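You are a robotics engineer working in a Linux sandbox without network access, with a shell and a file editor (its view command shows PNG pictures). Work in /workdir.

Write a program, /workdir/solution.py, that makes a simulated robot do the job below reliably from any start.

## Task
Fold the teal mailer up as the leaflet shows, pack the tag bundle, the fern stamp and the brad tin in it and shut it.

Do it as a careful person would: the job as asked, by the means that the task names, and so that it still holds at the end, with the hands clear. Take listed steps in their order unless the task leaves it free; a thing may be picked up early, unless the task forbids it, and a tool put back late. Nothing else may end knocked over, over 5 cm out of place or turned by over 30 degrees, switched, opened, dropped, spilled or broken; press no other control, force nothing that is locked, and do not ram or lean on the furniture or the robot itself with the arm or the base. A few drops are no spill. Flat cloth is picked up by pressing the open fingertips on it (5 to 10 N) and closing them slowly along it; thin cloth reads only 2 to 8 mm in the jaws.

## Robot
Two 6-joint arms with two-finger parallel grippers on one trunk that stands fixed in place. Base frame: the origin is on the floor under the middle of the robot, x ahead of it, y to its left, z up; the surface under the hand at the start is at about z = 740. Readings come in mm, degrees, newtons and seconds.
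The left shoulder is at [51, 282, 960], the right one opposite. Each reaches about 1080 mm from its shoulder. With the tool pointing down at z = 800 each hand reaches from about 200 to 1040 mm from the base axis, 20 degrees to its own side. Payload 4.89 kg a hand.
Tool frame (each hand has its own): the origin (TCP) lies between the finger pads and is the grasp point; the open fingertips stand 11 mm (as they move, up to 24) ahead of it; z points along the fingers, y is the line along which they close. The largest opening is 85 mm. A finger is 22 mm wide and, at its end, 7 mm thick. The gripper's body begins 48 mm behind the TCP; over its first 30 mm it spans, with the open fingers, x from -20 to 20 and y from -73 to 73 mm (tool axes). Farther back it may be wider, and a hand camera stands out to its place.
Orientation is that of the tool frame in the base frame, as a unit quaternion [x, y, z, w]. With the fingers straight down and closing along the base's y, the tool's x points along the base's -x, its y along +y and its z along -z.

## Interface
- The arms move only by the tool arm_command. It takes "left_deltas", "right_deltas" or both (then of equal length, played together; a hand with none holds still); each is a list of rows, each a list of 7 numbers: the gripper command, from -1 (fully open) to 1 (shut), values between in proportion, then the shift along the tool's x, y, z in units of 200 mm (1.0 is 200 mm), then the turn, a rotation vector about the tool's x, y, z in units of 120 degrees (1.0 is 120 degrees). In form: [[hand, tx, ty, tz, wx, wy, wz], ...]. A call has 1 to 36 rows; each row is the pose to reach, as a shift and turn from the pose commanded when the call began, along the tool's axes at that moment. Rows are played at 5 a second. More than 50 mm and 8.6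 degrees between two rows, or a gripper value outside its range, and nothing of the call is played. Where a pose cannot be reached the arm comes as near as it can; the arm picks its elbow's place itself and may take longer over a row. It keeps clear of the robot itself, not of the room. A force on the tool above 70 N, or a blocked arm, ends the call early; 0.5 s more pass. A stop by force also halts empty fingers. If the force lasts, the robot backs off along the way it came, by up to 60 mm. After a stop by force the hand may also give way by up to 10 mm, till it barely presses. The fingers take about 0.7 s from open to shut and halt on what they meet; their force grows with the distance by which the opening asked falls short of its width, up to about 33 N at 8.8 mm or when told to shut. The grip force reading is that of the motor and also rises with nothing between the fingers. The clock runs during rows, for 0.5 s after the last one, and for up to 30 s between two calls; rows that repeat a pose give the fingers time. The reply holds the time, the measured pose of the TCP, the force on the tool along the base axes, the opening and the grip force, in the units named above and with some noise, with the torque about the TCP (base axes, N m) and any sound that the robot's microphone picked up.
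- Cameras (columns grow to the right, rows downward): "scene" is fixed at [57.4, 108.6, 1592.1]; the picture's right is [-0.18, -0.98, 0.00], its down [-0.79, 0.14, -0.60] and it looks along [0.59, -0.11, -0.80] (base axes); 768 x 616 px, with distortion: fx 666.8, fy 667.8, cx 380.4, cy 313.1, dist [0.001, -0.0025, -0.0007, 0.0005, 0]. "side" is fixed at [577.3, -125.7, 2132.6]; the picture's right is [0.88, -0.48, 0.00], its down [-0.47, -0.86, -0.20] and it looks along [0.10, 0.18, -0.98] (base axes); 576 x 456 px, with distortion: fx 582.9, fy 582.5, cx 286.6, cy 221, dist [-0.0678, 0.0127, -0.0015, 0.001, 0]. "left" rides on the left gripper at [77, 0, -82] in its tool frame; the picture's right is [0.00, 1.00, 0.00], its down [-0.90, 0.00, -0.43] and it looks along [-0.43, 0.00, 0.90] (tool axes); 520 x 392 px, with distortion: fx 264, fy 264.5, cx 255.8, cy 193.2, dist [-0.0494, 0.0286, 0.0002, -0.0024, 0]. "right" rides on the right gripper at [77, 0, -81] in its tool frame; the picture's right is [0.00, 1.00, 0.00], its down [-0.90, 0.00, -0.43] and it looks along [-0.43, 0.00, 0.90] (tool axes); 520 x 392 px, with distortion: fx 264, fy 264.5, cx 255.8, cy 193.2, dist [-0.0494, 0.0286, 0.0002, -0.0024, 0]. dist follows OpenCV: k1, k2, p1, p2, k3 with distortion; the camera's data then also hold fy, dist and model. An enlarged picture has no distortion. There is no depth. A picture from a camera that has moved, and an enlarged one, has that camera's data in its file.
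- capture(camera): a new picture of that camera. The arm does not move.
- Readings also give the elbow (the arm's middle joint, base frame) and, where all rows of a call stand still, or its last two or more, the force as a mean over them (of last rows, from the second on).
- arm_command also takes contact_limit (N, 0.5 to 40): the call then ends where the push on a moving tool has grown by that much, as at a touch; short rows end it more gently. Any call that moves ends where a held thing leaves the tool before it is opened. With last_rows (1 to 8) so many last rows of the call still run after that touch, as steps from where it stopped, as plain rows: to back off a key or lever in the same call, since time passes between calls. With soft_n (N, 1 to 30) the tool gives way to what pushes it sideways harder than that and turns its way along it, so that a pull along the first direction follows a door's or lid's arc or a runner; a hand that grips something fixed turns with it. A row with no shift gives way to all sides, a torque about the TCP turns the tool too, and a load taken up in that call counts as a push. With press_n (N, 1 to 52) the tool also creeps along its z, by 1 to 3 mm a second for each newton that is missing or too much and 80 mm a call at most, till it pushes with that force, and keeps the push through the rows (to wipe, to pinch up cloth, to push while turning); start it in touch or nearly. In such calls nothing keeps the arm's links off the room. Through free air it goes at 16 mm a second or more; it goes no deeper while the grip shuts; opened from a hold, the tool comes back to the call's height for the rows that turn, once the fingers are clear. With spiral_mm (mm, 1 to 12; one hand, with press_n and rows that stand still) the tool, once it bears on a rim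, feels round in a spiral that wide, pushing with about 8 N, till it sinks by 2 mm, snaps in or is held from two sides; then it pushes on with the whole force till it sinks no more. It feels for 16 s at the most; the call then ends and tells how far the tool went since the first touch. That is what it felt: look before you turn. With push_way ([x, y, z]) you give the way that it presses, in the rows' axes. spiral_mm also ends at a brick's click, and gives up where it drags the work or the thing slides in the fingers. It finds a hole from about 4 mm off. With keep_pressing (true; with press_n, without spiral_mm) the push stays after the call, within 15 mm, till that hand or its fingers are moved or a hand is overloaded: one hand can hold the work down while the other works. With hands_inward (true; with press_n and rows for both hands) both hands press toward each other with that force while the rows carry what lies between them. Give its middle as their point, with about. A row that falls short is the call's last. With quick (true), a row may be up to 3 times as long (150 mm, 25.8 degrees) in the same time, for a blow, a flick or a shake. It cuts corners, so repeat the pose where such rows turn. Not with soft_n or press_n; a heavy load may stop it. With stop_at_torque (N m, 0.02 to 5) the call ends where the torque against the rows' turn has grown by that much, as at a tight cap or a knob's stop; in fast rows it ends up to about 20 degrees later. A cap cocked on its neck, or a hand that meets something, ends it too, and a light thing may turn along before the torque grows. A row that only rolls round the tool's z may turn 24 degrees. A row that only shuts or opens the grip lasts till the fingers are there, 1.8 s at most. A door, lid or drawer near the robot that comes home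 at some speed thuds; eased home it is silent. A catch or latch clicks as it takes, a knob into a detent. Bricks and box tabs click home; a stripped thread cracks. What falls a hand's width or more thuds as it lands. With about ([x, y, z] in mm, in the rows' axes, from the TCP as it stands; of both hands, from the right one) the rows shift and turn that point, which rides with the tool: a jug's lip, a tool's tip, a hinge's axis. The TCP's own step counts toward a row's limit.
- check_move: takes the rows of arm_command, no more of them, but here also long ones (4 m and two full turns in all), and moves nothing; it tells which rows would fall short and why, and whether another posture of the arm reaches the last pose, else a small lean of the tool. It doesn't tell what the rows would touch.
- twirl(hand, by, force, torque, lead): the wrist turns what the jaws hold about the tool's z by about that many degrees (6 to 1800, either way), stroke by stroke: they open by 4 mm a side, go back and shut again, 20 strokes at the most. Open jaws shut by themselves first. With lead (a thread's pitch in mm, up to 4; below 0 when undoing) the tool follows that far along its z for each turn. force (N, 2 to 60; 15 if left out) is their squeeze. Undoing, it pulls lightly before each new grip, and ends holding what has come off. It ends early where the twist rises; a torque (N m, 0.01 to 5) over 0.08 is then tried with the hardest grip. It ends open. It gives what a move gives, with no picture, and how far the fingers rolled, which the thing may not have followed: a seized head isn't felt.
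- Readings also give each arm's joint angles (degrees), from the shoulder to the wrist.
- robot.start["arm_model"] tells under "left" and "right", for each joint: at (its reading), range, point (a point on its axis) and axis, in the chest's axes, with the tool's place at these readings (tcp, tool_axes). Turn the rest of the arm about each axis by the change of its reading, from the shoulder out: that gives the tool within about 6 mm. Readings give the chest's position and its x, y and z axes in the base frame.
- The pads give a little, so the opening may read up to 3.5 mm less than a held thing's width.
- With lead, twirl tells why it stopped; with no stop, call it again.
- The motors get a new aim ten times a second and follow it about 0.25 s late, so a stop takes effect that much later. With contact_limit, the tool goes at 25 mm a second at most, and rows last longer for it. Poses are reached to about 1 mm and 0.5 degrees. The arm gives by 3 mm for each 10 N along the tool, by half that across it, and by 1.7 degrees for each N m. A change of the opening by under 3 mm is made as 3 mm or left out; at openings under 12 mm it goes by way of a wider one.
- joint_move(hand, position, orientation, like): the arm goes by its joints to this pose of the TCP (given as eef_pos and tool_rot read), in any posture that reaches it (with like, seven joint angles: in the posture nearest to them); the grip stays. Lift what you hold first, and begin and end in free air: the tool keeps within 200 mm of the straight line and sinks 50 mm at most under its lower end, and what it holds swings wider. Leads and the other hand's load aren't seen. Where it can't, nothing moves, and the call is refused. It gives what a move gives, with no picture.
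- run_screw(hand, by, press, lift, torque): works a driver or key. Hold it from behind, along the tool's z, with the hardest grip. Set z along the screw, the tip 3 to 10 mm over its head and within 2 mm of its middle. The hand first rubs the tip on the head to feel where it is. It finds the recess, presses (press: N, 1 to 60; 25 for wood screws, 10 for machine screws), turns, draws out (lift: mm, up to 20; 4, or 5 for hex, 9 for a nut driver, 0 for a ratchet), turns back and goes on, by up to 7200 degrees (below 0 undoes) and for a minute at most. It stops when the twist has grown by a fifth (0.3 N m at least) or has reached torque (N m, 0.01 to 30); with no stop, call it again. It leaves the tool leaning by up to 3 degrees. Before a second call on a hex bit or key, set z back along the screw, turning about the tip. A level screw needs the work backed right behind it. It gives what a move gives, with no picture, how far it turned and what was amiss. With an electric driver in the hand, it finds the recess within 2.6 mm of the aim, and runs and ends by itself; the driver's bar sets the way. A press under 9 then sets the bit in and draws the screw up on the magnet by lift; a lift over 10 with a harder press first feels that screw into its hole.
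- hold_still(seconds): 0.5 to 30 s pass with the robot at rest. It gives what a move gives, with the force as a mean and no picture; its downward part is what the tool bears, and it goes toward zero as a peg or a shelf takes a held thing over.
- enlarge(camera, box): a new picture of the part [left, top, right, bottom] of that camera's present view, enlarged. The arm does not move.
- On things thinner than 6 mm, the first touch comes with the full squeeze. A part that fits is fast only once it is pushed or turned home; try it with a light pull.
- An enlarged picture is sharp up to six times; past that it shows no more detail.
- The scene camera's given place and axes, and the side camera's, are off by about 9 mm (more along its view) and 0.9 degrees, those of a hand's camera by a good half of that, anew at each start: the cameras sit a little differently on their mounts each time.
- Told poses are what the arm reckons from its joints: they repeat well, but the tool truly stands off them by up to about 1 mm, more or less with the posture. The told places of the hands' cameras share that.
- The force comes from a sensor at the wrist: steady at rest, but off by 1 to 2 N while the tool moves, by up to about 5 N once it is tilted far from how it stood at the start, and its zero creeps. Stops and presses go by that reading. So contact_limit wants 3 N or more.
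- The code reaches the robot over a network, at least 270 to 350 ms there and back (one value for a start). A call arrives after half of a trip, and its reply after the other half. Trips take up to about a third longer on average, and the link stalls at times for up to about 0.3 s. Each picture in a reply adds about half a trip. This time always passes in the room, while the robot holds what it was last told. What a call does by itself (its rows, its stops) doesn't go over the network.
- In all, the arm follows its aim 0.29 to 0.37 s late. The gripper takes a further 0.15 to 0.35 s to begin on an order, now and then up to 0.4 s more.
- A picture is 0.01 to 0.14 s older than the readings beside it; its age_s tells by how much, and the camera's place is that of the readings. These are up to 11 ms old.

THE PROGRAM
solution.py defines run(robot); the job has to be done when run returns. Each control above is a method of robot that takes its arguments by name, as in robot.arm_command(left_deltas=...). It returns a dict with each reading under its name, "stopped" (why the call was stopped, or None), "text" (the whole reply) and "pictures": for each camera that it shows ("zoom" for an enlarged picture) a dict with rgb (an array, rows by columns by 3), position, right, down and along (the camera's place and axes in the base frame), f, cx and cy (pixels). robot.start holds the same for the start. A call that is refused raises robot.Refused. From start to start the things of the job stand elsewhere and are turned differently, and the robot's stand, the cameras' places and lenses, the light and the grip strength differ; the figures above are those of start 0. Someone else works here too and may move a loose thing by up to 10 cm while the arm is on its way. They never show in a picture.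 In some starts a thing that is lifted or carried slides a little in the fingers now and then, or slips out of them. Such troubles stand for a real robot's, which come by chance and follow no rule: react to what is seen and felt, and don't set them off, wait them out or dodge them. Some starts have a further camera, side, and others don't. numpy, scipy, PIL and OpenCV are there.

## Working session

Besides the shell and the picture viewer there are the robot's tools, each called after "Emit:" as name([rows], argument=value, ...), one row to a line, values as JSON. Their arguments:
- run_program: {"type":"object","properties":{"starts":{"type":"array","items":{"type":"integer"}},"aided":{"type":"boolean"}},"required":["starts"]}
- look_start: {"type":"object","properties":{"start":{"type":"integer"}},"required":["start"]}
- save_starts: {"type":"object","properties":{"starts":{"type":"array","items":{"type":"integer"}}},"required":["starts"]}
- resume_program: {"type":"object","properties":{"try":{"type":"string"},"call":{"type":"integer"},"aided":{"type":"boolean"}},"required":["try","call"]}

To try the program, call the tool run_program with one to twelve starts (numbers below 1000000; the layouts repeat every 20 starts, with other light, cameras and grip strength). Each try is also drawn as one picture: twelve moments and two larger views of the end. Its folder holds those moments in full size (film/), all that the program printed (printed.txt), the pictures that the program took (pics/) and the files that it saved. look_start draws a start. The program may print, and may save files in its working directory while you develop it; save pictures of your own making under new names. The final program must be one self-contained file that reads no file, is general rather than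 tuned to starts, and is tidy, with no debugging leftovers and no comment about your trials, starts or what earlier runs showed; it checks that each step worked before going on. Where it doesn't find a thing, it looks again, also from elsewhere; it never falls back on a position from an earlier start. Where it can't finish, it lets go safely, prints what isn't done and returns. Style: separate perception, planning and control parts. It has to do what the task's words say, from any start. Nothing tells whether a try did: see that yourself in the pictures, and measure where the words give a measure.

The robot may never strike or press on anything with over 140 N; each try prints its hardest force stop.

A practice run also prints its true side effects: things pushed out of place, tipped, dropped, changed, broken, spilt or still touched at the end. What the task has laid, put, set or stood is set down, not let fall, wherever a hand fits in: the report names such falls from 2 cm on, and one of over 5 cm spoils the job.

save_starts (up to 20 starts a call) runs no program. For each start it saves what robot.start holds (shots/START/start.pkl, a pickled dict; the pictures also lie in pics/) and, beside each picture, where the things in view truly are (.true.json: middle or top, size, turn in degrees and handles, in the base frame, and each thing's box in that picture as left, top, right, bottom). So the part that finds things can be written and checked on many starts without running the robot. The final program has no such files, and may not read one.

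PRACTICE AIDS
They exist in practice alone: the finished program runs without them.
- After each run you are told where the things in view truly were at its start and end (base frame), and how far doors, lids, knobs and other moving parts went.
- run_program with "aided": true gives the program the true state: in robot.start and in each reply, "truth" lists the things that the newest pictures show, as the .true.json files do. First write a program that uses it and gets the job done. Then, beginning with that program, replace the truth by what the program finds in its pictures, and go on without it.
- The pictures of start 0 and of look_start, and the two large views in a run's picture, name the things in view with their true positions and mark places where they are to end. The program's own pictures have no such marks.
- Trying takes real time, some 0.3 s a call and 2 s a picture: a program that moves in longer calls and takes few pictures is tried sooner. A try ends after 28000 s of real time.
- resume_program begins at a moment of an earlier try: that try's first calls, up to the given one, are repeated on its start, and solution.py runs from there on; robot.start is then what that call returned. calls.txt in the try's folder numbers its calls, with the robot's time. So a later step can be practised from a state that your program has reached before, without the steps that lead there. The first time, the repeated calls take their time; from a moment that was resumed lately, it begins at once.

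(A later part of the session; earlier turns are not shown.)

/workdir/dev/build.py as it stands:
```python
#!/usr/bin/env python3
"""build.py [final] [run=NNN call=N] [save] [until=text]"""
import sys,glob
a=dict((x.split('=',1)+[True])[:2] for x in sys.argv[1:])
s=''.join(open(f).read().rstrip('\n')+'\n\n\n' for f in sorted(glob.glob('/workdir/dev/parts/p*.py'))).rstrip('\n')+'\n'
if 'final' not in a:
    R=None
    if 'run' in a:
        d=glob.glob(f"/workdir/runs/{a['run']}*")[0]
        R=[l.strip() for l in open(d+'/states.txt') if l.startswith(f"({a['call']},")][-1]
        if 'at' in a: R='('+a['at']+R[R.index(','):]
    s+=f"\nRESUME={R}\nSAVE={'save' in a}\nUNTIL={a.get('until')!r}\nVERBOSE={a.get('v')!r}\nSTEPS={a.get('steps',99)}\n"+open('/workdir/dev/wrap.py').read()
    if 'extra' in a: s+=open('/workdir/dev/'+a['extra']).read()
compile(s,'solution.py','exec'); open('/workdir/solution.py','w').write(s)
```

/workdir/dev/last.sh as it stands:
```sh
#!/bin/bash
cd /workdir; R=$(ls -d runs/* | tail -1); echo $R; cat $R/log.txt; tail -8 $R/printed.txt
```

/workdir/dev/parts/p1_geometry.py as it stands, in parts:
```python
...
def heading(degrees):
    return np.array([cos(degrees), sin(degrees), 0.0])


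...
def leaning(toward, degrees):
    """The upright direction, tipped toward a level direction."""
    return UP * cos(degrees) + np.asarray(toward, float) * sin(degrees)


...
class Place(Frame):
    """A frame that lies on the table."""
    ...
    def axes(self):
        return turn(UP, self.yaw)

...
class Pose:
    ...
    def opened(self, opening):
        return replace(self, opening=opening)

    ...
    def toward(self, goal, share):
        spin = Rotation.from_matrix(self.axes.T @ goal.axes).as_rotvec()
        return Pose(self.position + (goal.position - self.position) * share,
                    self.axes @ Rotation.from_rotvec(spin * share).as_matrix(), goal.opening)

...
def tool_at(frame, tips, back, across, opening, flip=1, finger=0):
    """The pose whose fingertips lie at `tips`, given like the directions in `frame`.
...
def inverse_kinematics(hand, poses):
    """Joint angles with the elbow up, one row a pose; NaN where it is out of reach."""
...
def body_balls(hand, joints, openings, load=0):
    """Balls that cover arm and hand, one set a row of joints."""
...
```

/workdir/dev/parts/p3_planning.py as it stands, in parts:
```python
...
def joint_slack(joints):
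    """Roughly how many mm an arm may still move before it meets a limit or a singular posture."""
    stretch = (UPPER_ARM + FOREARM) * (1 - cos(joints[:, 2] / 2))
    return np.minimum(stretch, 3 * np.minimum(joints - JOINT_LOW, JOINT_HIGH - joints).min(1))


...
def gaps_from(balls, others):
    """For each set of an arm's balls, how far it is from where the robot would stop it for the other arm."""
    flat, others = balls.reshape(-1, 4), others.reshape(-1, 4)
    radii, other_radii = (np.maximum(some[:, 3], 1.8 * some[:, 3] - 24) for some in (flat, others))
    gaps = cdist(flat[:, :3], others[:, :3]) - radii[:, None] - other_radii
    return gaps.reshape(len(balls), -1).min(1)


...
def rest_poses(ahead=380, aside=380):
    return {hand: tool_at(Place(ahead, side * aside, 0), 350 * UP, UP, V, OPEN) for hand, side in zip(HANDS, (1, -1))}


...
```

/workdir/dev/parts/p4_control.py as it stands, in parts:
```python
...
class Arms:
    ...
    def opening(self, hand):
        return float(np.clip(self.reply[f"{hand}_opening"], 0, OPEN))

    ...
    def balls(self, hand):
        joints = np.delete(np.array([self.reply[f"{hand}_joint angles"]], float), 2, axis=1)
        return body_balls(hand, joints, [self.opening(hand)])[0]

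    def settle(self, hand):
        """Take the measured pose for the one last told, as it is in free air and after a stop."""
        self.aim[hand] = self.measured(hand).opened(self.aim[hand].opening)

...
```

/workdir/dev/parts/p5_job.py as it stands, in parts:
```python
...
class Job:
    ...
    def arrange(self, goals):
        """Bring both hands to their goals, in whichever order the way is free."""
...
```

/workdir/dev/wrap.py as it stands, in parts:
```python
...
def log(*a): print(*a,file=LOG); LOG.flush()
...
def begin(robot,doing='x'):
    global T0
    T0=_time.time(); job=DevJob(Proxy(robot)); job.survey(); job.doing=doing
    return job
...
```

```bash
cd /workdir; cut -c1-200 runs/058_start29/log.txt | grep -v -e '   aim moved=[0-9.]* ov=[0-9.]* #[0-9]* t=[0-9]* err [^A-Za-z]*$' -e 'left the tool' | sed -n '/^roll the/,$p' | sed 's/ F=.*iR=[0-9/]*//'; for n in 27 31 34 35; do echo == $n; grep -B3 -A1 'short by' runs/058_start$n/log.txt | cut -c1-250 | tail -9; done
```

```text
roll the left side wall in [left slack 22] #330 real=818
   aim moved=1.5 ov=0.91 #343 t=927 err [1.1 0.8] -0.2
   aim moved=0.7 ov=0.89 #361 t=959 err [0.5 0.9] -0.2
   #380 heard: click
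  inspect ov=0.86 #393 t=1023 err [0.1 0.6] -0.2
pack the tag bundle [right slack 30] #393 real=924
   #408 STOP stopped in row 17 (right hand): the force on the tool changed by as much as was asked; the commanded pose now 
  inspect ov=0.75 #422 t=1118 err [0.  0.6] -0.2
   packed [(array([42.1,  3.4, 11. ]), 95, 0), (array([327.6,  53.8,   8. ]), -175, 0)]
pack the brad tin [left slack 30] #422 real=979
   #437 STOP stopped in row 17 (left hand): the force on the tool changed by as much as was asked; the commanded pose now l
  inspect ov=0.69 #447 t=1193 err [0.  0.7] -0.1
   packed [(array([45.2,  2.9, 11. ]), 96, 0), (array([327.6,  53.8,   8. ]), -175, 0), (array([-15.3, -19.2,  11. ]), 115, 0)]
bend the right wing in [right slack 30] #447 real=1018
  inspect ov=0.66 #473 t=1249 err [-0.2  0.3] -0.2
crease the right wing [right slack 30] #473 real=1057
  inspect ov=0.71 #501 t=1313 err [-0.1  0.3] -0.3
bend the left wing in [left slack 30] #501 real=1097
  inspect ov=0.67 #528 t=1377 err [-0.5  0.7] -0.3
crease the left wing [left slack 30] #528 real=1136
  inspect ov=0.71 #558 t=1456 err [0.1 0.3] 0.3
bend the tuck flap [right slack 30] #558 real=1181
  inspect ov=0.68 #584 t=1514 err [0.1 0.5] 0.1
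shut the lid [right slack 30] #584 real=1216
   aim moved=0.7 ov=0.86 #596 t=1537 err [0.6 0.1] 0.0
  inspect ov=0.82 #627 t=1600 err [-0.7  0.5] -0.2
DONE
== 27
fold the front wall up [left slack 30] #73 real=388
   aim moved=0.4 ov=0.96 #81 t=282 err [-0.2 -0.8] -0.1 
   aim moved=0.7 ov=0.96 #87 t=289 err [ 0.1 -0.7] -0.2 
   #105 left hand out of reach, approached as far as the arm can: row 5 (row 5: the arm would meet the other arm; short by 10.0 mm and 0.0 degrees)
      gap 18.1 25 4 [56.7, 27.9, 0.0, 92.2, 125.2, 114.5, -12.2] [7.1, 34.1, 0.0, 103.8, 120.2, 81.8, -155.9]
== 31
crease the left back ear [right slack 23] #153 real=511
   aim moved=0.5 ov=0.96 #159 t=504 err [ 0.1 -0.3] -0.2 
   aim moved=0.3 ov=0.96 #165 t=511 err [ 0.  -0.5] -0.1 
   #180 right hand out of reach, approached as far as the arm can: row 4 (row 4: the arm would meet the other arm; short by 10.0 mm and 0.0 degrees)
      gap 1.2 3 22 [0.2, 40.5, 0.0, 93.8, 105.7, 68.9, 33.6] [59.0, 46.1, 0.0, 67.4, 118.3, 114.7, -11.1]
== 34
fold the left front ear in [right slack 21] #124 real=477
   aim moved=0.7 ov=0.96 #132 t=411 err [-0.2  0.8] -0.1 
   aim moved=0.5 ov=0.96 #138 t=417 err [-0.2  0.4] -0.1 
   #148 right hand out of reach, approached as far as the arm can: row 5 (row 5: the arm would meet the other arm; short by 20.0 mm and 0.0 degrees)
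      gap 42.6 4 25 [-1.9, 32.3, 0.0, 109.4, 110.3, 72.6, 26.1] [54.2, 34.6, 0.0, 76.0, 110.9, 90.1, -10.5]
== 35
   aim moved=0.9 ov=0.97 #227 t=678 err [0.1 0.5] -0.0 
   #244 STOP stopped in row 4 (right hand): the held thing left the tool; the commanded pose is now the measured one
   aim moved=2.8 ov=0.95 #250 t=727 err [0.4 1. ] -0.2 F=91/91 B=89/74 feL=87/87 beL=89/89 feR=87/85 beR=90/89
   #264 right hand out of reach, approached as far as the arm can: row 2 (row 2: the arm would meet the other arm; short by 13.0 mm and 0.0 degrees)
      gap -2.0 3 25 [15.1, 43.1, 0.0, 89.6, 125.8, 115.5, 105.6] [60.2, 37.6, 0.0, 93.0, 142.9, 112.1, -30.6]
trouble with 'raise the back wall and roll a side wall in': the right hand fell short of its path
   #267 right hand out of reach, approached as far as the arm can: row 4 (row 4: the arm would meet the other arm; short by 22.0 mm and 0.0 degrees)
      gap 2.4 3 25 [17.0, 37.5, 0.0, 85.3, 114.7, 115.6, 107.7] [60.2, 33.7, 0.0, 91.3, 137.3, 112.0, -30.6]
```

```bash
cd /workdir; cat > dev/x4.py <<'E'
def run(robot):
    job=begin(robot,'probe'); arms=job.arms; rng=np.random.default_rng(1); out=[]
    def rand_pose(hand,lo,hi):
        while True:
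            p=rng.uniform(lo,hi); az=rng.uniform(0,360)
            P=tool_at(Place(p[0],p[1],0),(0,0,p[2]),leaning(heading(az),rng.uniform(0,35)),heading(rng.uniform(0,360)),rng.choice([10,50,85.]))
            j=inverse_kinematics(hand,[P])
            if not np.isnan(j).any() and joint_slack(j)[0]>20: return P
    for k in range(14):
        try:
            job.arrange({'right':rest_poses(450,450)['right'],'left':rand_pose('left',(400,-150,150),(750,250,220))})
        except Trouble as t: log(t); continue
        arms.settle('right'); A=arms.aim['right']; L=arms.balls('left'); n=0
        for m in range(400):
            P=rand_pose('right',(350,-100,30),(800,400,300)); P=P.opened(A.opening)
            poses=[A.toward(P,s) for s in np.linspace(0,1,37)[1:]]
            j=inverse_kinematics('right',poses)
            if np.isnan(j).any() or joint_slack(j).min()<10 or np.abs(np.diff(j,axis=0)).max()>20: continue
            g=gaps_from(body_balls('right',j,[A.opening]*36),L)
            if g.min()>-25: continue
            rows=[[-1,*(p.position-A.position)@A.axes/200,*Rotation.from_matrix(A.axes.T@p.axes).as_rotvec(degrees=True)/120] for p in poses]
            try: r=robot.check_move(right_deltas=np.array(rows).tolist())
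            except Exception as e: log('ref',str(e)[:100]); continue
            out.append(dict(text=r['text'],joints=j,pos=np.array([p.position for p in poses]),left=arms.reply['left_joint angles'],lo=arms.opening('left')))
            n+=1
            if n>=25: break
        pickle.dump(out,open('probe.pkl','wb'))
    log(out[0]['text']); log(out[1]['text'])
E
python3 dev/build.py run=058_start38 call=21 extra=x4.py; head -c 60 runs/058_start38/states.txt
```

```text
(20, (685.21, 127.16, -45.0), (839.21, -3.84, -49.0), (414.4Traceback (most recent call last):
  File "/workdir/dev/build.py", line 10, in <module>
    R=[l.strip() for l in open(d+'/states.txt') if l.startswith(f"({a['call']},")][-1]
      ~~~~~~~~~~~~~~~~~~~~~~~~~~~~~~~~~~~~~~~~~~~~~~~~~~~~~~~~~~~~~~~~~~~~~~~~~~~~^^^^
IndexError: list index out of range
```

```bash
cd /workdir; python3 dev/build.py run=058_start38 call=20 extra=x4.py
```

```text
(no output)
```

Emit:
resume_program(try="058_start38", call=20)

```text
start 38: the program ran to its end; ended at 375 s after 385 calls; force stops 0; side effects: none; picture: runs/059_start38/film.png
truly, at the start (base frame, mm): teal mailer middle [414.0, 156.0, 741.0], turned -40.0 degrees; tag bundle middle [813.0, -110.0, 748.0], turned -41.0 degrees; teal mailer inside top [416.0, 159.0, 743.0], turned -40.0 degrees; fern stamp middle [630.0, -90.0, 748.0], turned 35.0 degrees; brad tin middle [676.0, -146.0, 748.0], turned -135.0 degrees; teal mailer lid middle [523.0, 285.0, 741.0], turned to -0.0 degrees (shut 90.0, open 0.0); teal mailer tuck flap middle [574.0, 345.0, 741.0], turned to -0.0 degrees (shut 90.0, open 0.0); teal mailer left lid wing middle [445.0, 350.0, 741.0], turned to 0.0 degrees (shut 90.0, open 0.0); teal mailer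 right lid wing middle [600.0, 219.0, 741.0], turned to 0.0 degrees (shut 90.0, open 0.0); teal mailer back wall middle [469.0, 221.0, 741.0], turned to -0.0 degrees (shut 90.0, open 0.0); teal mailer left back ear middle [386.0, 289.0, 741.0], turned to 0.0 degrees (shut 90.0, open 0.0); teal mailer right back ear middle [550.0, 150.0, 741.0], turned to 0.0 degrees (shut 90.0, open 0.0); teal mailer left outer wall middle [321.0, 235.0, 741.0], turned to -0.0 degrees (shut 90.0, open 0.0); teal mailer right outer wall middle [507.0, 77.0, 741.0], turned to -0.0 degrees (shut 90.0, open 0.0); teal mailer left wall top middle [293.0, 259.0, 741.0], turned to -0.0 degrees (shut 90.0, open 0.0); teal mailer right wall top middle [535.0, 53.0, 741.0], turned to -0.0 degrees (shut 90.0, open 0.0)
truly, at the end (base frame, mm): teal mailer middle [414.0, 156.0, 741.0], turned -40.0 degrees; tag bundle middle [813.0, -110.0, 748.0], turned -41.0 degrees; teal mailer inside top [416.0, 159.0, 743.0], turned -40.0 degrees; fern stamp middle [630.0, -90.0, 748.0], turned 35.0 degrees; brad tin middle [676.0, -146.0, 748.0], turned -135.0 degrees; teal mailer right back ear middle [550.0, 150.0, 741.0], turned to 0.0 degrees (shut 90.0, open 0.0); teal mailer right lid wing middle [600.0, 219.0, 741.0], turned to 0.0 degrees (shut 90.0, open 0.0); teal mailer right inner wall middle [562.0, 30.0, 741.0], turned to -0.0 degrees (shut 90.0, open 0.0); teal mailer right wall top middle [535.0, 53.0, 741.0], turned to -0.0 degrees (shut 90.0, open 0.0); teal mailer right outer wall middle [507.0, 77.0, 741.0], turned to -0.0 degrees (shut 90.0, open 0.0); mailer leaflet middle [913.0, 62.0, 873.0], turned -48.0 degrees; teal mailer back wall middle [469.0, 221.0, 741.0], turned to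 -0.0 degrees (shut 90.0, open 0.0); teal mailer lid middle [523.0, 285.0, 741.0], turned to -0.0 degrees (shut 90.0, open 0.0); teal mailer right front ear middle [442.0, 23.0, 741.0], turned to -0.0 degrees (shut 90.0, open 0.0); teal mailer tuck flap middle [574.0, 345.0, 741.0], turned to -0.0 degrees (shut 90.0, open 0.0); teal mailer front wall middle [359.0, 91.0, 741.0], turned to -0.0 degrees (shut 90.0, open 0.0)
truly, parts that move: teal mailer lid turns from 90 (shut) to 0 (open) degrees: -0 at the start, -0 to -0 on the way, -0 at the end; teal mailer tuck flap turns from 90 (shut) to 0 (open) degrees: -0 at the start, -0 to -0 on the way, -0 at the end; teal mailer left lid wing turns from 90 (shut) to 0 (open) degrees: 0 at the start, 0 to 0 on the way, 0 at the end; teal mailer right lid wing turns from 90 (shut) to 0 (open) degrees: 0 at the start, 0 to 0 on the way, 0 at the end; teal mailer back wall turns from 90 (shut) to 0 (open) degrees: -0 at the start, -0 to -0 on the way, -0 at the end; teal mailer left back ear turns from 90 (shut) to 0 (open) degrees: 0 at the start, 0 to 0 on the way, 0 at the end; teal mailer right back ear turns from 90 (shut) to 0 (open) degrees: 0 at the start, 0 to 0 on the way, 0 at the end; teal mailer left outer wall turns from 90 (shut) to 0 (open) degrees: -0 at the start, -0 to -0 on the way, -0 at the end
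```

```bash
cd /workdir; dev/last.sh | cut -c1-400 | grep -v '^   #' | tail -12
```

```text
runs/059_start38
every row is in reach
right hand would fall short: row 35, 36 (row 35: the arm would meet the other arm; short by 12.0 mm and 0.0 degrees; no clear posture reaches the last pose from here; it does with the tool turned by [5.0, 14.0, -3.0] degrees about the base axes)
```

```bash
cd /workdir; wc dev/parts/*; cat dev/parts/p1_geometry.py
```

```text
  448  2391 17952 dev/parts/p1_geometry.py
  324  2053 17411 dev/parts/p2_perception.py
  710  3632 29670 dev/parts/p3_planning.py
  269  1364 12275 dev/parts/p4_control.py
  296  1220 13342 dev/parts/p5_job.py
 2047 10660 90650 total
"""Fold a roll-end mailer from its flat blank, pack three things in it and shut it.

Parts: geometry (the mailer, the robot, the room), perception, planning, control, and the job.
Lengths are in mm, angles in degrees, forces in N.

The mailer's frame has its origin under the middle of the base panel, u to the right, v toward the
lid and z up.  A `side` is -1 for the mailer's left and +1 for its right.
"""
import itertools
import re
from collections import Counter
from dataclasses import dataclass, field, replace
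from functools import cached_property

import cv2
import numpy as np
from scipy import ndimage
from scipy.optimize import least_squares
from scipy.sparse.csgraph import dijkstra
from scipy.spatial.distance import cdist
from scipy.spatial.transform import Rotation

# ======================================================================================
# Geometry
# ======================================================================================

TABLE_Z = 740.0
HANDS = ("left", "right")
SIDES = (-1, 1)
U, V, UP = np.eye(3)


class Trouble(Exception):
    """A step did not go as planned."""


def other(hand):
    return "left" if hand == "right" else "right"


def unit(vector):
    return np.asarray(vector, float) / np.linalg.norm(vector)


def sin(degrees):
    return np.sin(np.radians(degrees))


def cos(degrees):
    return np.cos(np.radians(degrees))


def wrap(degrees):
    return (degrees + 180.0) % 360.0 - 180.0


def heading(degrees):
    return np.array([cos(degrees), sin(degrees), 0.0])


def turn(axis, degrees):
    """Rotation matrix about a unit axis."""
    x, y, z = axis
    cross = np.array([[0.0, -z, y], [z, 0.0, -x], [-y, x, 0.0]])
    return np.eye(3) + sin(degrees) * cross + (1 - cos(degrees)) * cross @ cross


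def leaning(toward, degrees):
    """The upright direction, tipped toward a level direction."""
    return UP * cos(degrees) + np.asarray(toward, float) * sin(degrees)


def outside_by(points, outline):
    """How far 2-D points lie outside a convex outline (below 0 inside)."""
    outline = np.asarray(outline, float)
    along = np.roll(outline, -1, axis=0) - outline
    offset = points[..., None, :] - outline
    share = np.clip((offset * along).sum(-1) / (along * along).sum(-1), 0, 1)
    distance = np.linalg.norm(offset - share[..., None] * along, axis=-1).min(-1)
    hand = offset[..., 0] * along[:, 1] - offset[..., 1] * along[:, 0]
    return np.where((hand > 0).all(-1) | (hand < 0).all(-1), -distance, distance)


def rectangle(left, near, right, far):
    return [(left, near), (right, near), (right, far), (left, far)]


class Frame:
    """Axes (as columns) and an origin, both in the base frame."""

    def __init__(self, axes, origin):
        self.axes, self.origin = axes, origin

    def point(self, local):
        return self.origin + np.asarray(local, float) @ self.axes.T

    def vector(self, local):
        return np.asarray(local, float) @ self.axes.T

    def local(self, point):
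        return (np.asarray(point, float) - self.origin) @ self.axes


@dataclass(frozen=True)
class Place(Frame):
    """A frame that lies on the table."""
    x: float
    y: float
    yaw: float

    @cached_property
    def axes(self):
        return turn(UP, self.yaw)

    @cached_property
    def origin(self):
        return np.array([self.x, self.y, TABLE_Z])

    def at(self, place):
        return replace(self, x=place.x, y=place.y, yaw=place.yaw)

    def place(self, x, y, yaw):
        """The place that has these coordinates in this frame."""
        return Place(*self.point((x, y, 0))[:2], wrap(self.yaw + yaw))

    def distance(self, place):
        """How far apart two places are, a degree counting as two millimetres."""
        return np.hypot(self.x - place.x, self.y - place.y) + 2 * abs(wrap(self.yaw - place.yaw))


# ---- the mailer ----------------------------------------------------------------------

CARD = 3.0
HALF_DEPTH = 51.5
WALL = 67.0
LID = 99.8
EAR_HINGE = 85.0
EAR = 47.0
SIDE_HINGE = 88.2
WALL_TOP = 6.9
INNER_WALL = 65.3
WING_HINGE = 77.0
LID_HINGE = np.array([0.0, HALF_DEPTH, WALL + CARD / 2])


@dataclass(frozen=True)
class Panel:
    """A stiff part of the blank: the panel it hangs on, its hinge and its outline, all as laid flat."""
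    parent: object
    hinge: tuple
    outward: tuple
    outline: list


def blank_panels():
    def mirrored(outline, su, sv=1):
        return [(su * u, sv * v) for u, v in outline]

    tuck = [(71.5, 218.3), (71.5, 256), (65, 271.5), (49.5, 278)]
    ear = [(85, 55.2), (131.5, 55.2), (131.5, 101), (108, 115.5), (85, 116)]
    wing = [(77, 122), (85, 122), (112, 138), (134, 164), (134, 191), (77, 211)]
    inner = [(162.1, -48.9), (227.4, -46), (227.4, 46), (162.1, 48.9)]
    panels = {
        "base": Panel(None, (0, 0), (0, 1), rectangle(-88.2, -51.5, 88.2, 51.5)),
        "front": Panel("base", (0, -51.5), (0, -1), rectangle(-85, -118.4, 85, -51.5)),
        "back": Panel("base", (0, 51.5), (0, 1), rectangle(-85, 51.5, 85, 118.5)),
        "lid": Panel("back", (0, 118.5), (0, 1), rectangle(-77, 118.5, 77, 218.3)),
        "tuck": Panel("lid", (0, 218.3), (0, 1), tuck + mirrored(tuck[::-1], -1)),
    }
    for s in SIDES:
        out = (s, 0)
        panels["front ear", s] = Panel("front", (s * 85, 0), out, mirrored(ear, s, -1))
        panels["back ear", s] = Panel("back", (s * 85, 0), out, mirrored(ear, s))
        panels["wing", s] = Panel("lid", (s * 77, 0), out, mirrored(wing, s))
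        panels["outer", s] = Panel("base", (s * 88.2, 0), out, mirrored(rectangle(88.2, -52.9, 155.2, 52.9), s))
        panels["top", s] = Panel(("outer", s), (s * 155.2, 0), out, mirrored(rectangle(155.2, -50, 162.1, 50), s))
        panels["inner", s] = Panel(("top", s), (s * 162.1, 0), out, mirrored(inner, s))
    return panels


PANELS = blank_panels()
OUTLINES = {name: np.column_stack([p.outline, np.zeros(len(p.outline))]) for name, p in PANELS.items()}


@dataclass(frozen=True)
class Mailer(Place):
    """Where the mailer lies and how far its hinges are folded (0 where not named)."""
    angles: dict = field(default_factory=dict)

    def angle(self, name):
        return self.angles.get(name, 0.0)

    def folded(self, angles):
        return replace(self, angles={**self.angles, **angles})

    @cached_property
    def panels(self):
        """For each panel the frame in which its mid-plane has the coordinates of the flat blank."""
        frames = {None: Frame(self.axes, self.origin + UP * CARD / 2)}
        for name, panel in PANELS.items():
            frames[name] = parent = frames[panel.parent]
            if self.angle(name):
                fold = turn((panel.outward[1], -panel.outward[0], 0.0), self.angle(name))
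                hinge = np.array([*panel.hinge, 0.0])
                frames[name] = Frame(parent.axes @ fold, parent.point(hinge - fold @ hinge))
        del frames[None]
        return frames

    def loose_hinges(self):
        """The hinges that are bent and not held by a finished side wall."""
        held = [(part, side) for side in SIDES if self.angle(("outer", side)) > 80
                for part in ("outer", "top", "inner", "front ear", "back ear")]
        return [name for name, angle in self.angles.items() if abs(angle) > 3 and name not in held]

    def corners(self):
        return np.vstack([frame.point(OUTLINES[name]) for name, frame in self.panels.items()])

    def clearance(self, balls):
        """How far each ball is from the panels that stand up from the table."""
        gap = np.full(balls.shape[:-1], np.inf)
        for name, frame in self.panels.items():
            if frame.point(OUTLINES[name])[:, 2].max() > TABLE_Z + 10:
                local = frame.local(balls[..., :3])
                nearest = np.clip(local, OUTLINES[name].min(0), OUTLINES[name].max(0))
                gap = np.minimum(gap, np.linalg.norm(local - nearest, axis=-1) - CARD / 2 - balls[..., 3])
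        return gap


# ---- the things to pack, and the room ------------------------------------------------

@dataclass(frozen=True)
class Item:
    """A thing to pack: its size, the coloured patches of its top, and where and how the hand puts it in the mailer.

    `mark` is where along the thing its most striking patch lies.
    """
    size: tuple
    patches: list
    spot: tuple
    lean: float
    round: bool = False
    mark: float = 0.0

    @property
    def outline(self):
        return rectangle(-self.size[0] / 2, -self.size[1] / 2, self.size[0] / 2, self.size[1] / 2)


ITEMS = {
    "tag bundle": Item((90, 44, 16), [("buff", [(-45, -12), (-34, -22), (-7, -22), (-7, 22), (-34, 22), (-45, 12)]),
                                      ("pink", rectangle(-7, -22, 27, 22)), ("buff", rectangle(27, -22, 45, 22))],
                       spot=(14, 2, 90), lean=12, mark=10),
    "fern stamp": Item((46, 32, 17), [("buff", rectangle(-23, -16, 23, 16))], spot=(-15, 26, 0), lean=22),
    "brad tin": Item((44, 44, 16), [("purple", [19.5 * heading(a)[:2] for a in range(0, 360, 20)])],
                     spot=(-15, -20, 0), lean=3, round=True),
}

TABLE_OUTLINE = rectangle(-435, -265, 435, 265)
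LEAFLET_SIZE, LEAFLET_SLOPE = (420, 305), 60


def solid(frame, faces):
    """A convex body, from the outward normal and the offset of each of its faces in a frame."""
    normals = frame.vector([normal for normal, _ in faces])
    return normals, np.array([offset for _, offset in faces]) + normals @ frame.origin


def block(frame, half_x, half_y, top):
    return solid(frame, [(U, half_x), (-U, half_x), (V, half_y), (-V, half_y), (UP, top)])


@dataclass(frozen=True)
class Scene:
    """What is known of the room. The table's y points to the wall behind it, the leaflet's y to its back.

    `items` holds the places of the things that lie on the table, `packed` the names of those in the tray.
    """
    table: Place = None
    leaflet: Place = None
    mailer: Mailer = None
    items: dict = field(default_factory=dict)
    packed: frozenset = frozenset()

    @cached_property
    def solids(self):
        solids = [block(Place(0, 0, 0), 160, 520, 65)]
        solids += [block(place, ITEMS[name].size[0] / 2, ITEMS[name].size[1] / 2, ITEMS[name].size[2])
                   for name, place in self.items.items()]
        if self.table:
            right, back = TABLE_OUTLINE[2]
            wall, door = solid(self.table, [(-V, -back)]), solid(self.table, [(-V, 60 - back), (U, -right - 300)])
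            bench = solid(self.table, [(-U, -right - 80), (UP, 260)])
            leaflet = solid(self.leaflet, [(U, LEAFLET_SIZE[0] / 2), (-U, LEAFLET_SIZE[0] / 2), (-V, 0),
                                           (leaning(-V, LEAFLET_SLOPE), 0), (UP, LEAFLET_SIZE[1] * sin(LEAFLET_SLOPE))])
            solids += [wall, door, bench, leaflet]
        return solids

    def clearance(self, balls):
        """How far each ball is from the furniture and the loose items."""
        gaps = [(balls[..., :3] @ normals.T - offsets).max(-1) for normals, offsets in self.solids]
        return np.min(gaps, axis=0) - balls[..., 3]

    def on_table(self, points):
        """How far points lie within the table's edges."""
        return -outside_by(self.table.local(points)[..., :2], TABLE_OUTLINE)

    def without(self, item):
        return replace(self, items={name: place for name, place in self.items.items() if name != item})


# ---- the robot -----------------------------------------------------------------------

OPEN = 85.0
SHOULDER = np.array([60.0, -420.0, 960.0])
UPPER_ARM, FOREARM, WRIST_OFFSET, WRIST_DROP, TOOL_LENGTH = 425.0, 392.0, 134.0, 100.0, 242.0
JOINT_LOW = np.array([-170.0, -95, 2, -66, 12, -175])
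JOINT_HIGH = np.array([170.0, 112, 158, 273, 168, 175])
MIRROR = np.array([1.0, -1.0, 1.0])
HAND_CAMERA = np.array([77.0, 0.0, -82.0])


def finger_reach(opening):
    """How far the fingertips stand ahead of the TCP."""
    return 24.0 - (57.2 - np.sqrt(57.2 ** 2 - ((opening - 10.0) / 2) ** 2)) * 13 / 14


@dataclass(frozen=True, eq=False)
class Pose:
    """A tool pose in the base frame, with the opening of the fingers."""
    position: np.ndarray
    axes: np.ndarray
    opening: float

    def moved(self, shift):
        return replace(self, position=self.position + shift)

    def drawn_back(self, distance):
        return self.moved(-distance * self.axes[:, 2])

    def opened(self, opening):
        return replace(self, opening=opening)

    def tips(self):
        return self.position + self.axes[:, 2] * finger_reach(self.opening)

    def toward(self, goal, share):
        spin = Rotation.from_matrix(self.axes.T @ goal.axes).as_rotvec()
        return Pose(self.position + (goal.position - self.position) * share,
                    self.axes @ Rotation.from_rotvec(spin * share).as_matrix(), goal.opening)

    def angle_to(self, goal):
        return np.degrees(np.arccos(np.clip((np.trace(self.axes.T @ goal.axes) - 1) / 2, -1, 1)))


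def tool_at(frame, tips, back, across, opening, flip=1, finger=0):
    """The pose whose fingertips lie at `tips`, given like the directions in `frame`.

    The hand stands off along `back` and closes along `across`; flip = -1 turns it half round.
    With finger = +1 or -1 the pad on that side of `across` is put there, not the middle of the two.
    """
    z = -unit(back)
    y = unit(across - z * (z @ across))
    position = np.asarray(tips, float) - finger * opening / 2 * y - finger_reach(opening) * z
    y = y * flip
    x = np.array([y[1] * z[2] - y[2] * z[1], y[2] * z[0] - y[0] * z[2], y[0] * z[1] - y[1] * z[0]])
    return Pose(frame.point(position), frame.axes @ np.column_stack([x, y, z]), opening)


def dot(a, b):
    return (a * b).sum(-1)


def arm_plane(swing):
    """The level directions along and across the plane that the arm bends in."""
    zero = np.zeros_like(swing)
    return np.stack([cos(swing), sin(swing), zero], -1), np.stack([-sin(swing), cos(swing), zero], -1)


def inverse_kinematics(hand, poses):
    """Joint angles with the elbow up, one row a pose; NaN where it is out of reach."""
    mirror = MIRROR if hand == "left" else np.ones(3)
    position = np.array([p.position for p in poses]) * mirror
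    x, z = (np.array([p.axes[:, k] for p in poses]) * mirror for k in (0, 2))
    wrist = position - TOOL_LENGTH * z - SHOULDER
    with np.errstate(invalid="ignore"):
        swing = np.degrees(np.arctan2(wrist[:, 1], wrist[:, 0])
                           - np.arcsin(WRIST_OFFSET / np.hypot(wrist[:, 0], wrist[:, 1])))
        along, across = arm_plane(swing)
        pitch = np.arctan2(-dot(z, along), -z[:, 2])
        drop = along * np.cos(pitch)[:, None] - UP * np.sin(pitch)[:, None]
        out, up = dot(wrist - WRIST_DROP * drop, along), (wrist - WRIST_DROP * drop)[:, 2]
        elbow = np.arccos((out ** 2 + up ** 2 - UPPER_ARM ** 2 - FOREARM ** 2) / (2 * UPPER_ARM * FOREARM))
        lift = np.arctan2(out, up) - np.arctan2(FOREARM * np.sin(elbow), UPPER_ARM + FOREARM * np.cos(elbow))
        tilt = np.arccos(np.clip(dot(z, across), -1, 1))
    roll = np.arctan2(dot(np.cross(-drop, x), z), dot(-drop, x))
    return np.column_stack([swing, np.degrees(np.column_stack([lift, elbow, lift + elbow - pitch, tilt, roll]))])


def forward_kinematics(hand, joints):
    """Tool positions and axes, and balls (x, y, z, radius) that cover the arm, one set a row of joints."""
    along, across = arm_plane(joints[:, 0])
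    lift, bend, wrist_bend, tilt, roll = (joints[:, k, None] for k in range(1, 6))
    elbow = SHOULDER + UPPER_ARM * (sin(lift) * along + cos(lift) * UP)
    wrist1 = elbow + FOREARM * (sin(lift + bend) * along + cos(lift + bend) * UP)
    pitch = lift + bend - wrist_bend
    drop = along * cos(pitch) - UP * sin(pitch)
    z = across * cos(tilt) - (UP * cos(pitch) + along * sin(pitch)) * sin(tilt)
    x = -drop * cos(roll) - np.cross(z, drop) * sin(roll)
    wrist2 = wrist1 + WRIST_OFFSET * across
    wrist3 = wrist2 + WRIST_DROP * drop
    links = [(SHOULDER + 138 * across, elbow + 138 * across, 58, 6), (elbow + 150 * across, elbow, 58, 3),
             (elbow + 7 * across, wrist1 + 7 * across, 42, 8), (wrist1 - 15 * across, wrist2, 42, 4),
             (wrist2 - 20 * drop, wrist3, 42, 4), (wrist3 - 20 * z, wrist3 + 100 * z, 42, 4)]
    mirror = MIRROR if hand == "left" else np.ones(3)
    centres = np.concatenate([np.linspace(a, b, n, axis=1) for a, b, _, n in links], 1) * mirror
    radii = np.broadcast_to(np.concatenate([np.full(n, r) for _, _, r, n in links]), centres.shape[:2])
    x, z = x * mirror, z * mirror
    return (wrist3 * mirror + TOOL_LENGTH * z, np.stack([x, np.cross(z, x), z], -1),
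            np.concatenate([centres, radii[..., None]], -1))


FINGER_BALLS = 14


def hand_balls(opening, load):
    """Balls in the tool frame that cover the hand and a held thing that is `load` long.

    The last FINGER_BALLS cover that thing, the fingers and their links.
    """
    tip, half, spread = finger_reach(opening), opening / 2, opening / OPEN
    balls = [(0, 0, -120, 40), (78, 0, -97, 25), (52, 0, -114, 13), (-38, 0, -104, 20)]
    for s in SIDES:
        balls += [(0, s * (half + 4), tip - 9, 10), (0, s * (half + 6), tip - 26, 12),
                  (0, s * (half + 17), tip - 48, 15), (0, s * (38 + 20 * spread), -45 - 10 * spread, 16),
                  (0, s * (48 + 9 * spread), -65 - 12 * spread, 17), (0, s * 20, -75, 24),
                  (s * (load / 2 - 18), 0, 12, 22) if load else balls[0]]
    return np.array(balls, float)


def body_balls(hand, joints, openings, load=0):
    """Balls that cover arm and hand, one set a row of joints."""
    position, axes, arm = forward_kinematics(hand, joints)
    shapes = {opening: hand_balls(opening, load) for opening in set(openings)}
    balls = np.array([shapes[opening] for opening in openings])
    balls[..., :3] = balls[..., :3] @ axes.transpose(0, 2, 1) + position[:, None]
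    return np.concatenate([arm, balls], 1)
```

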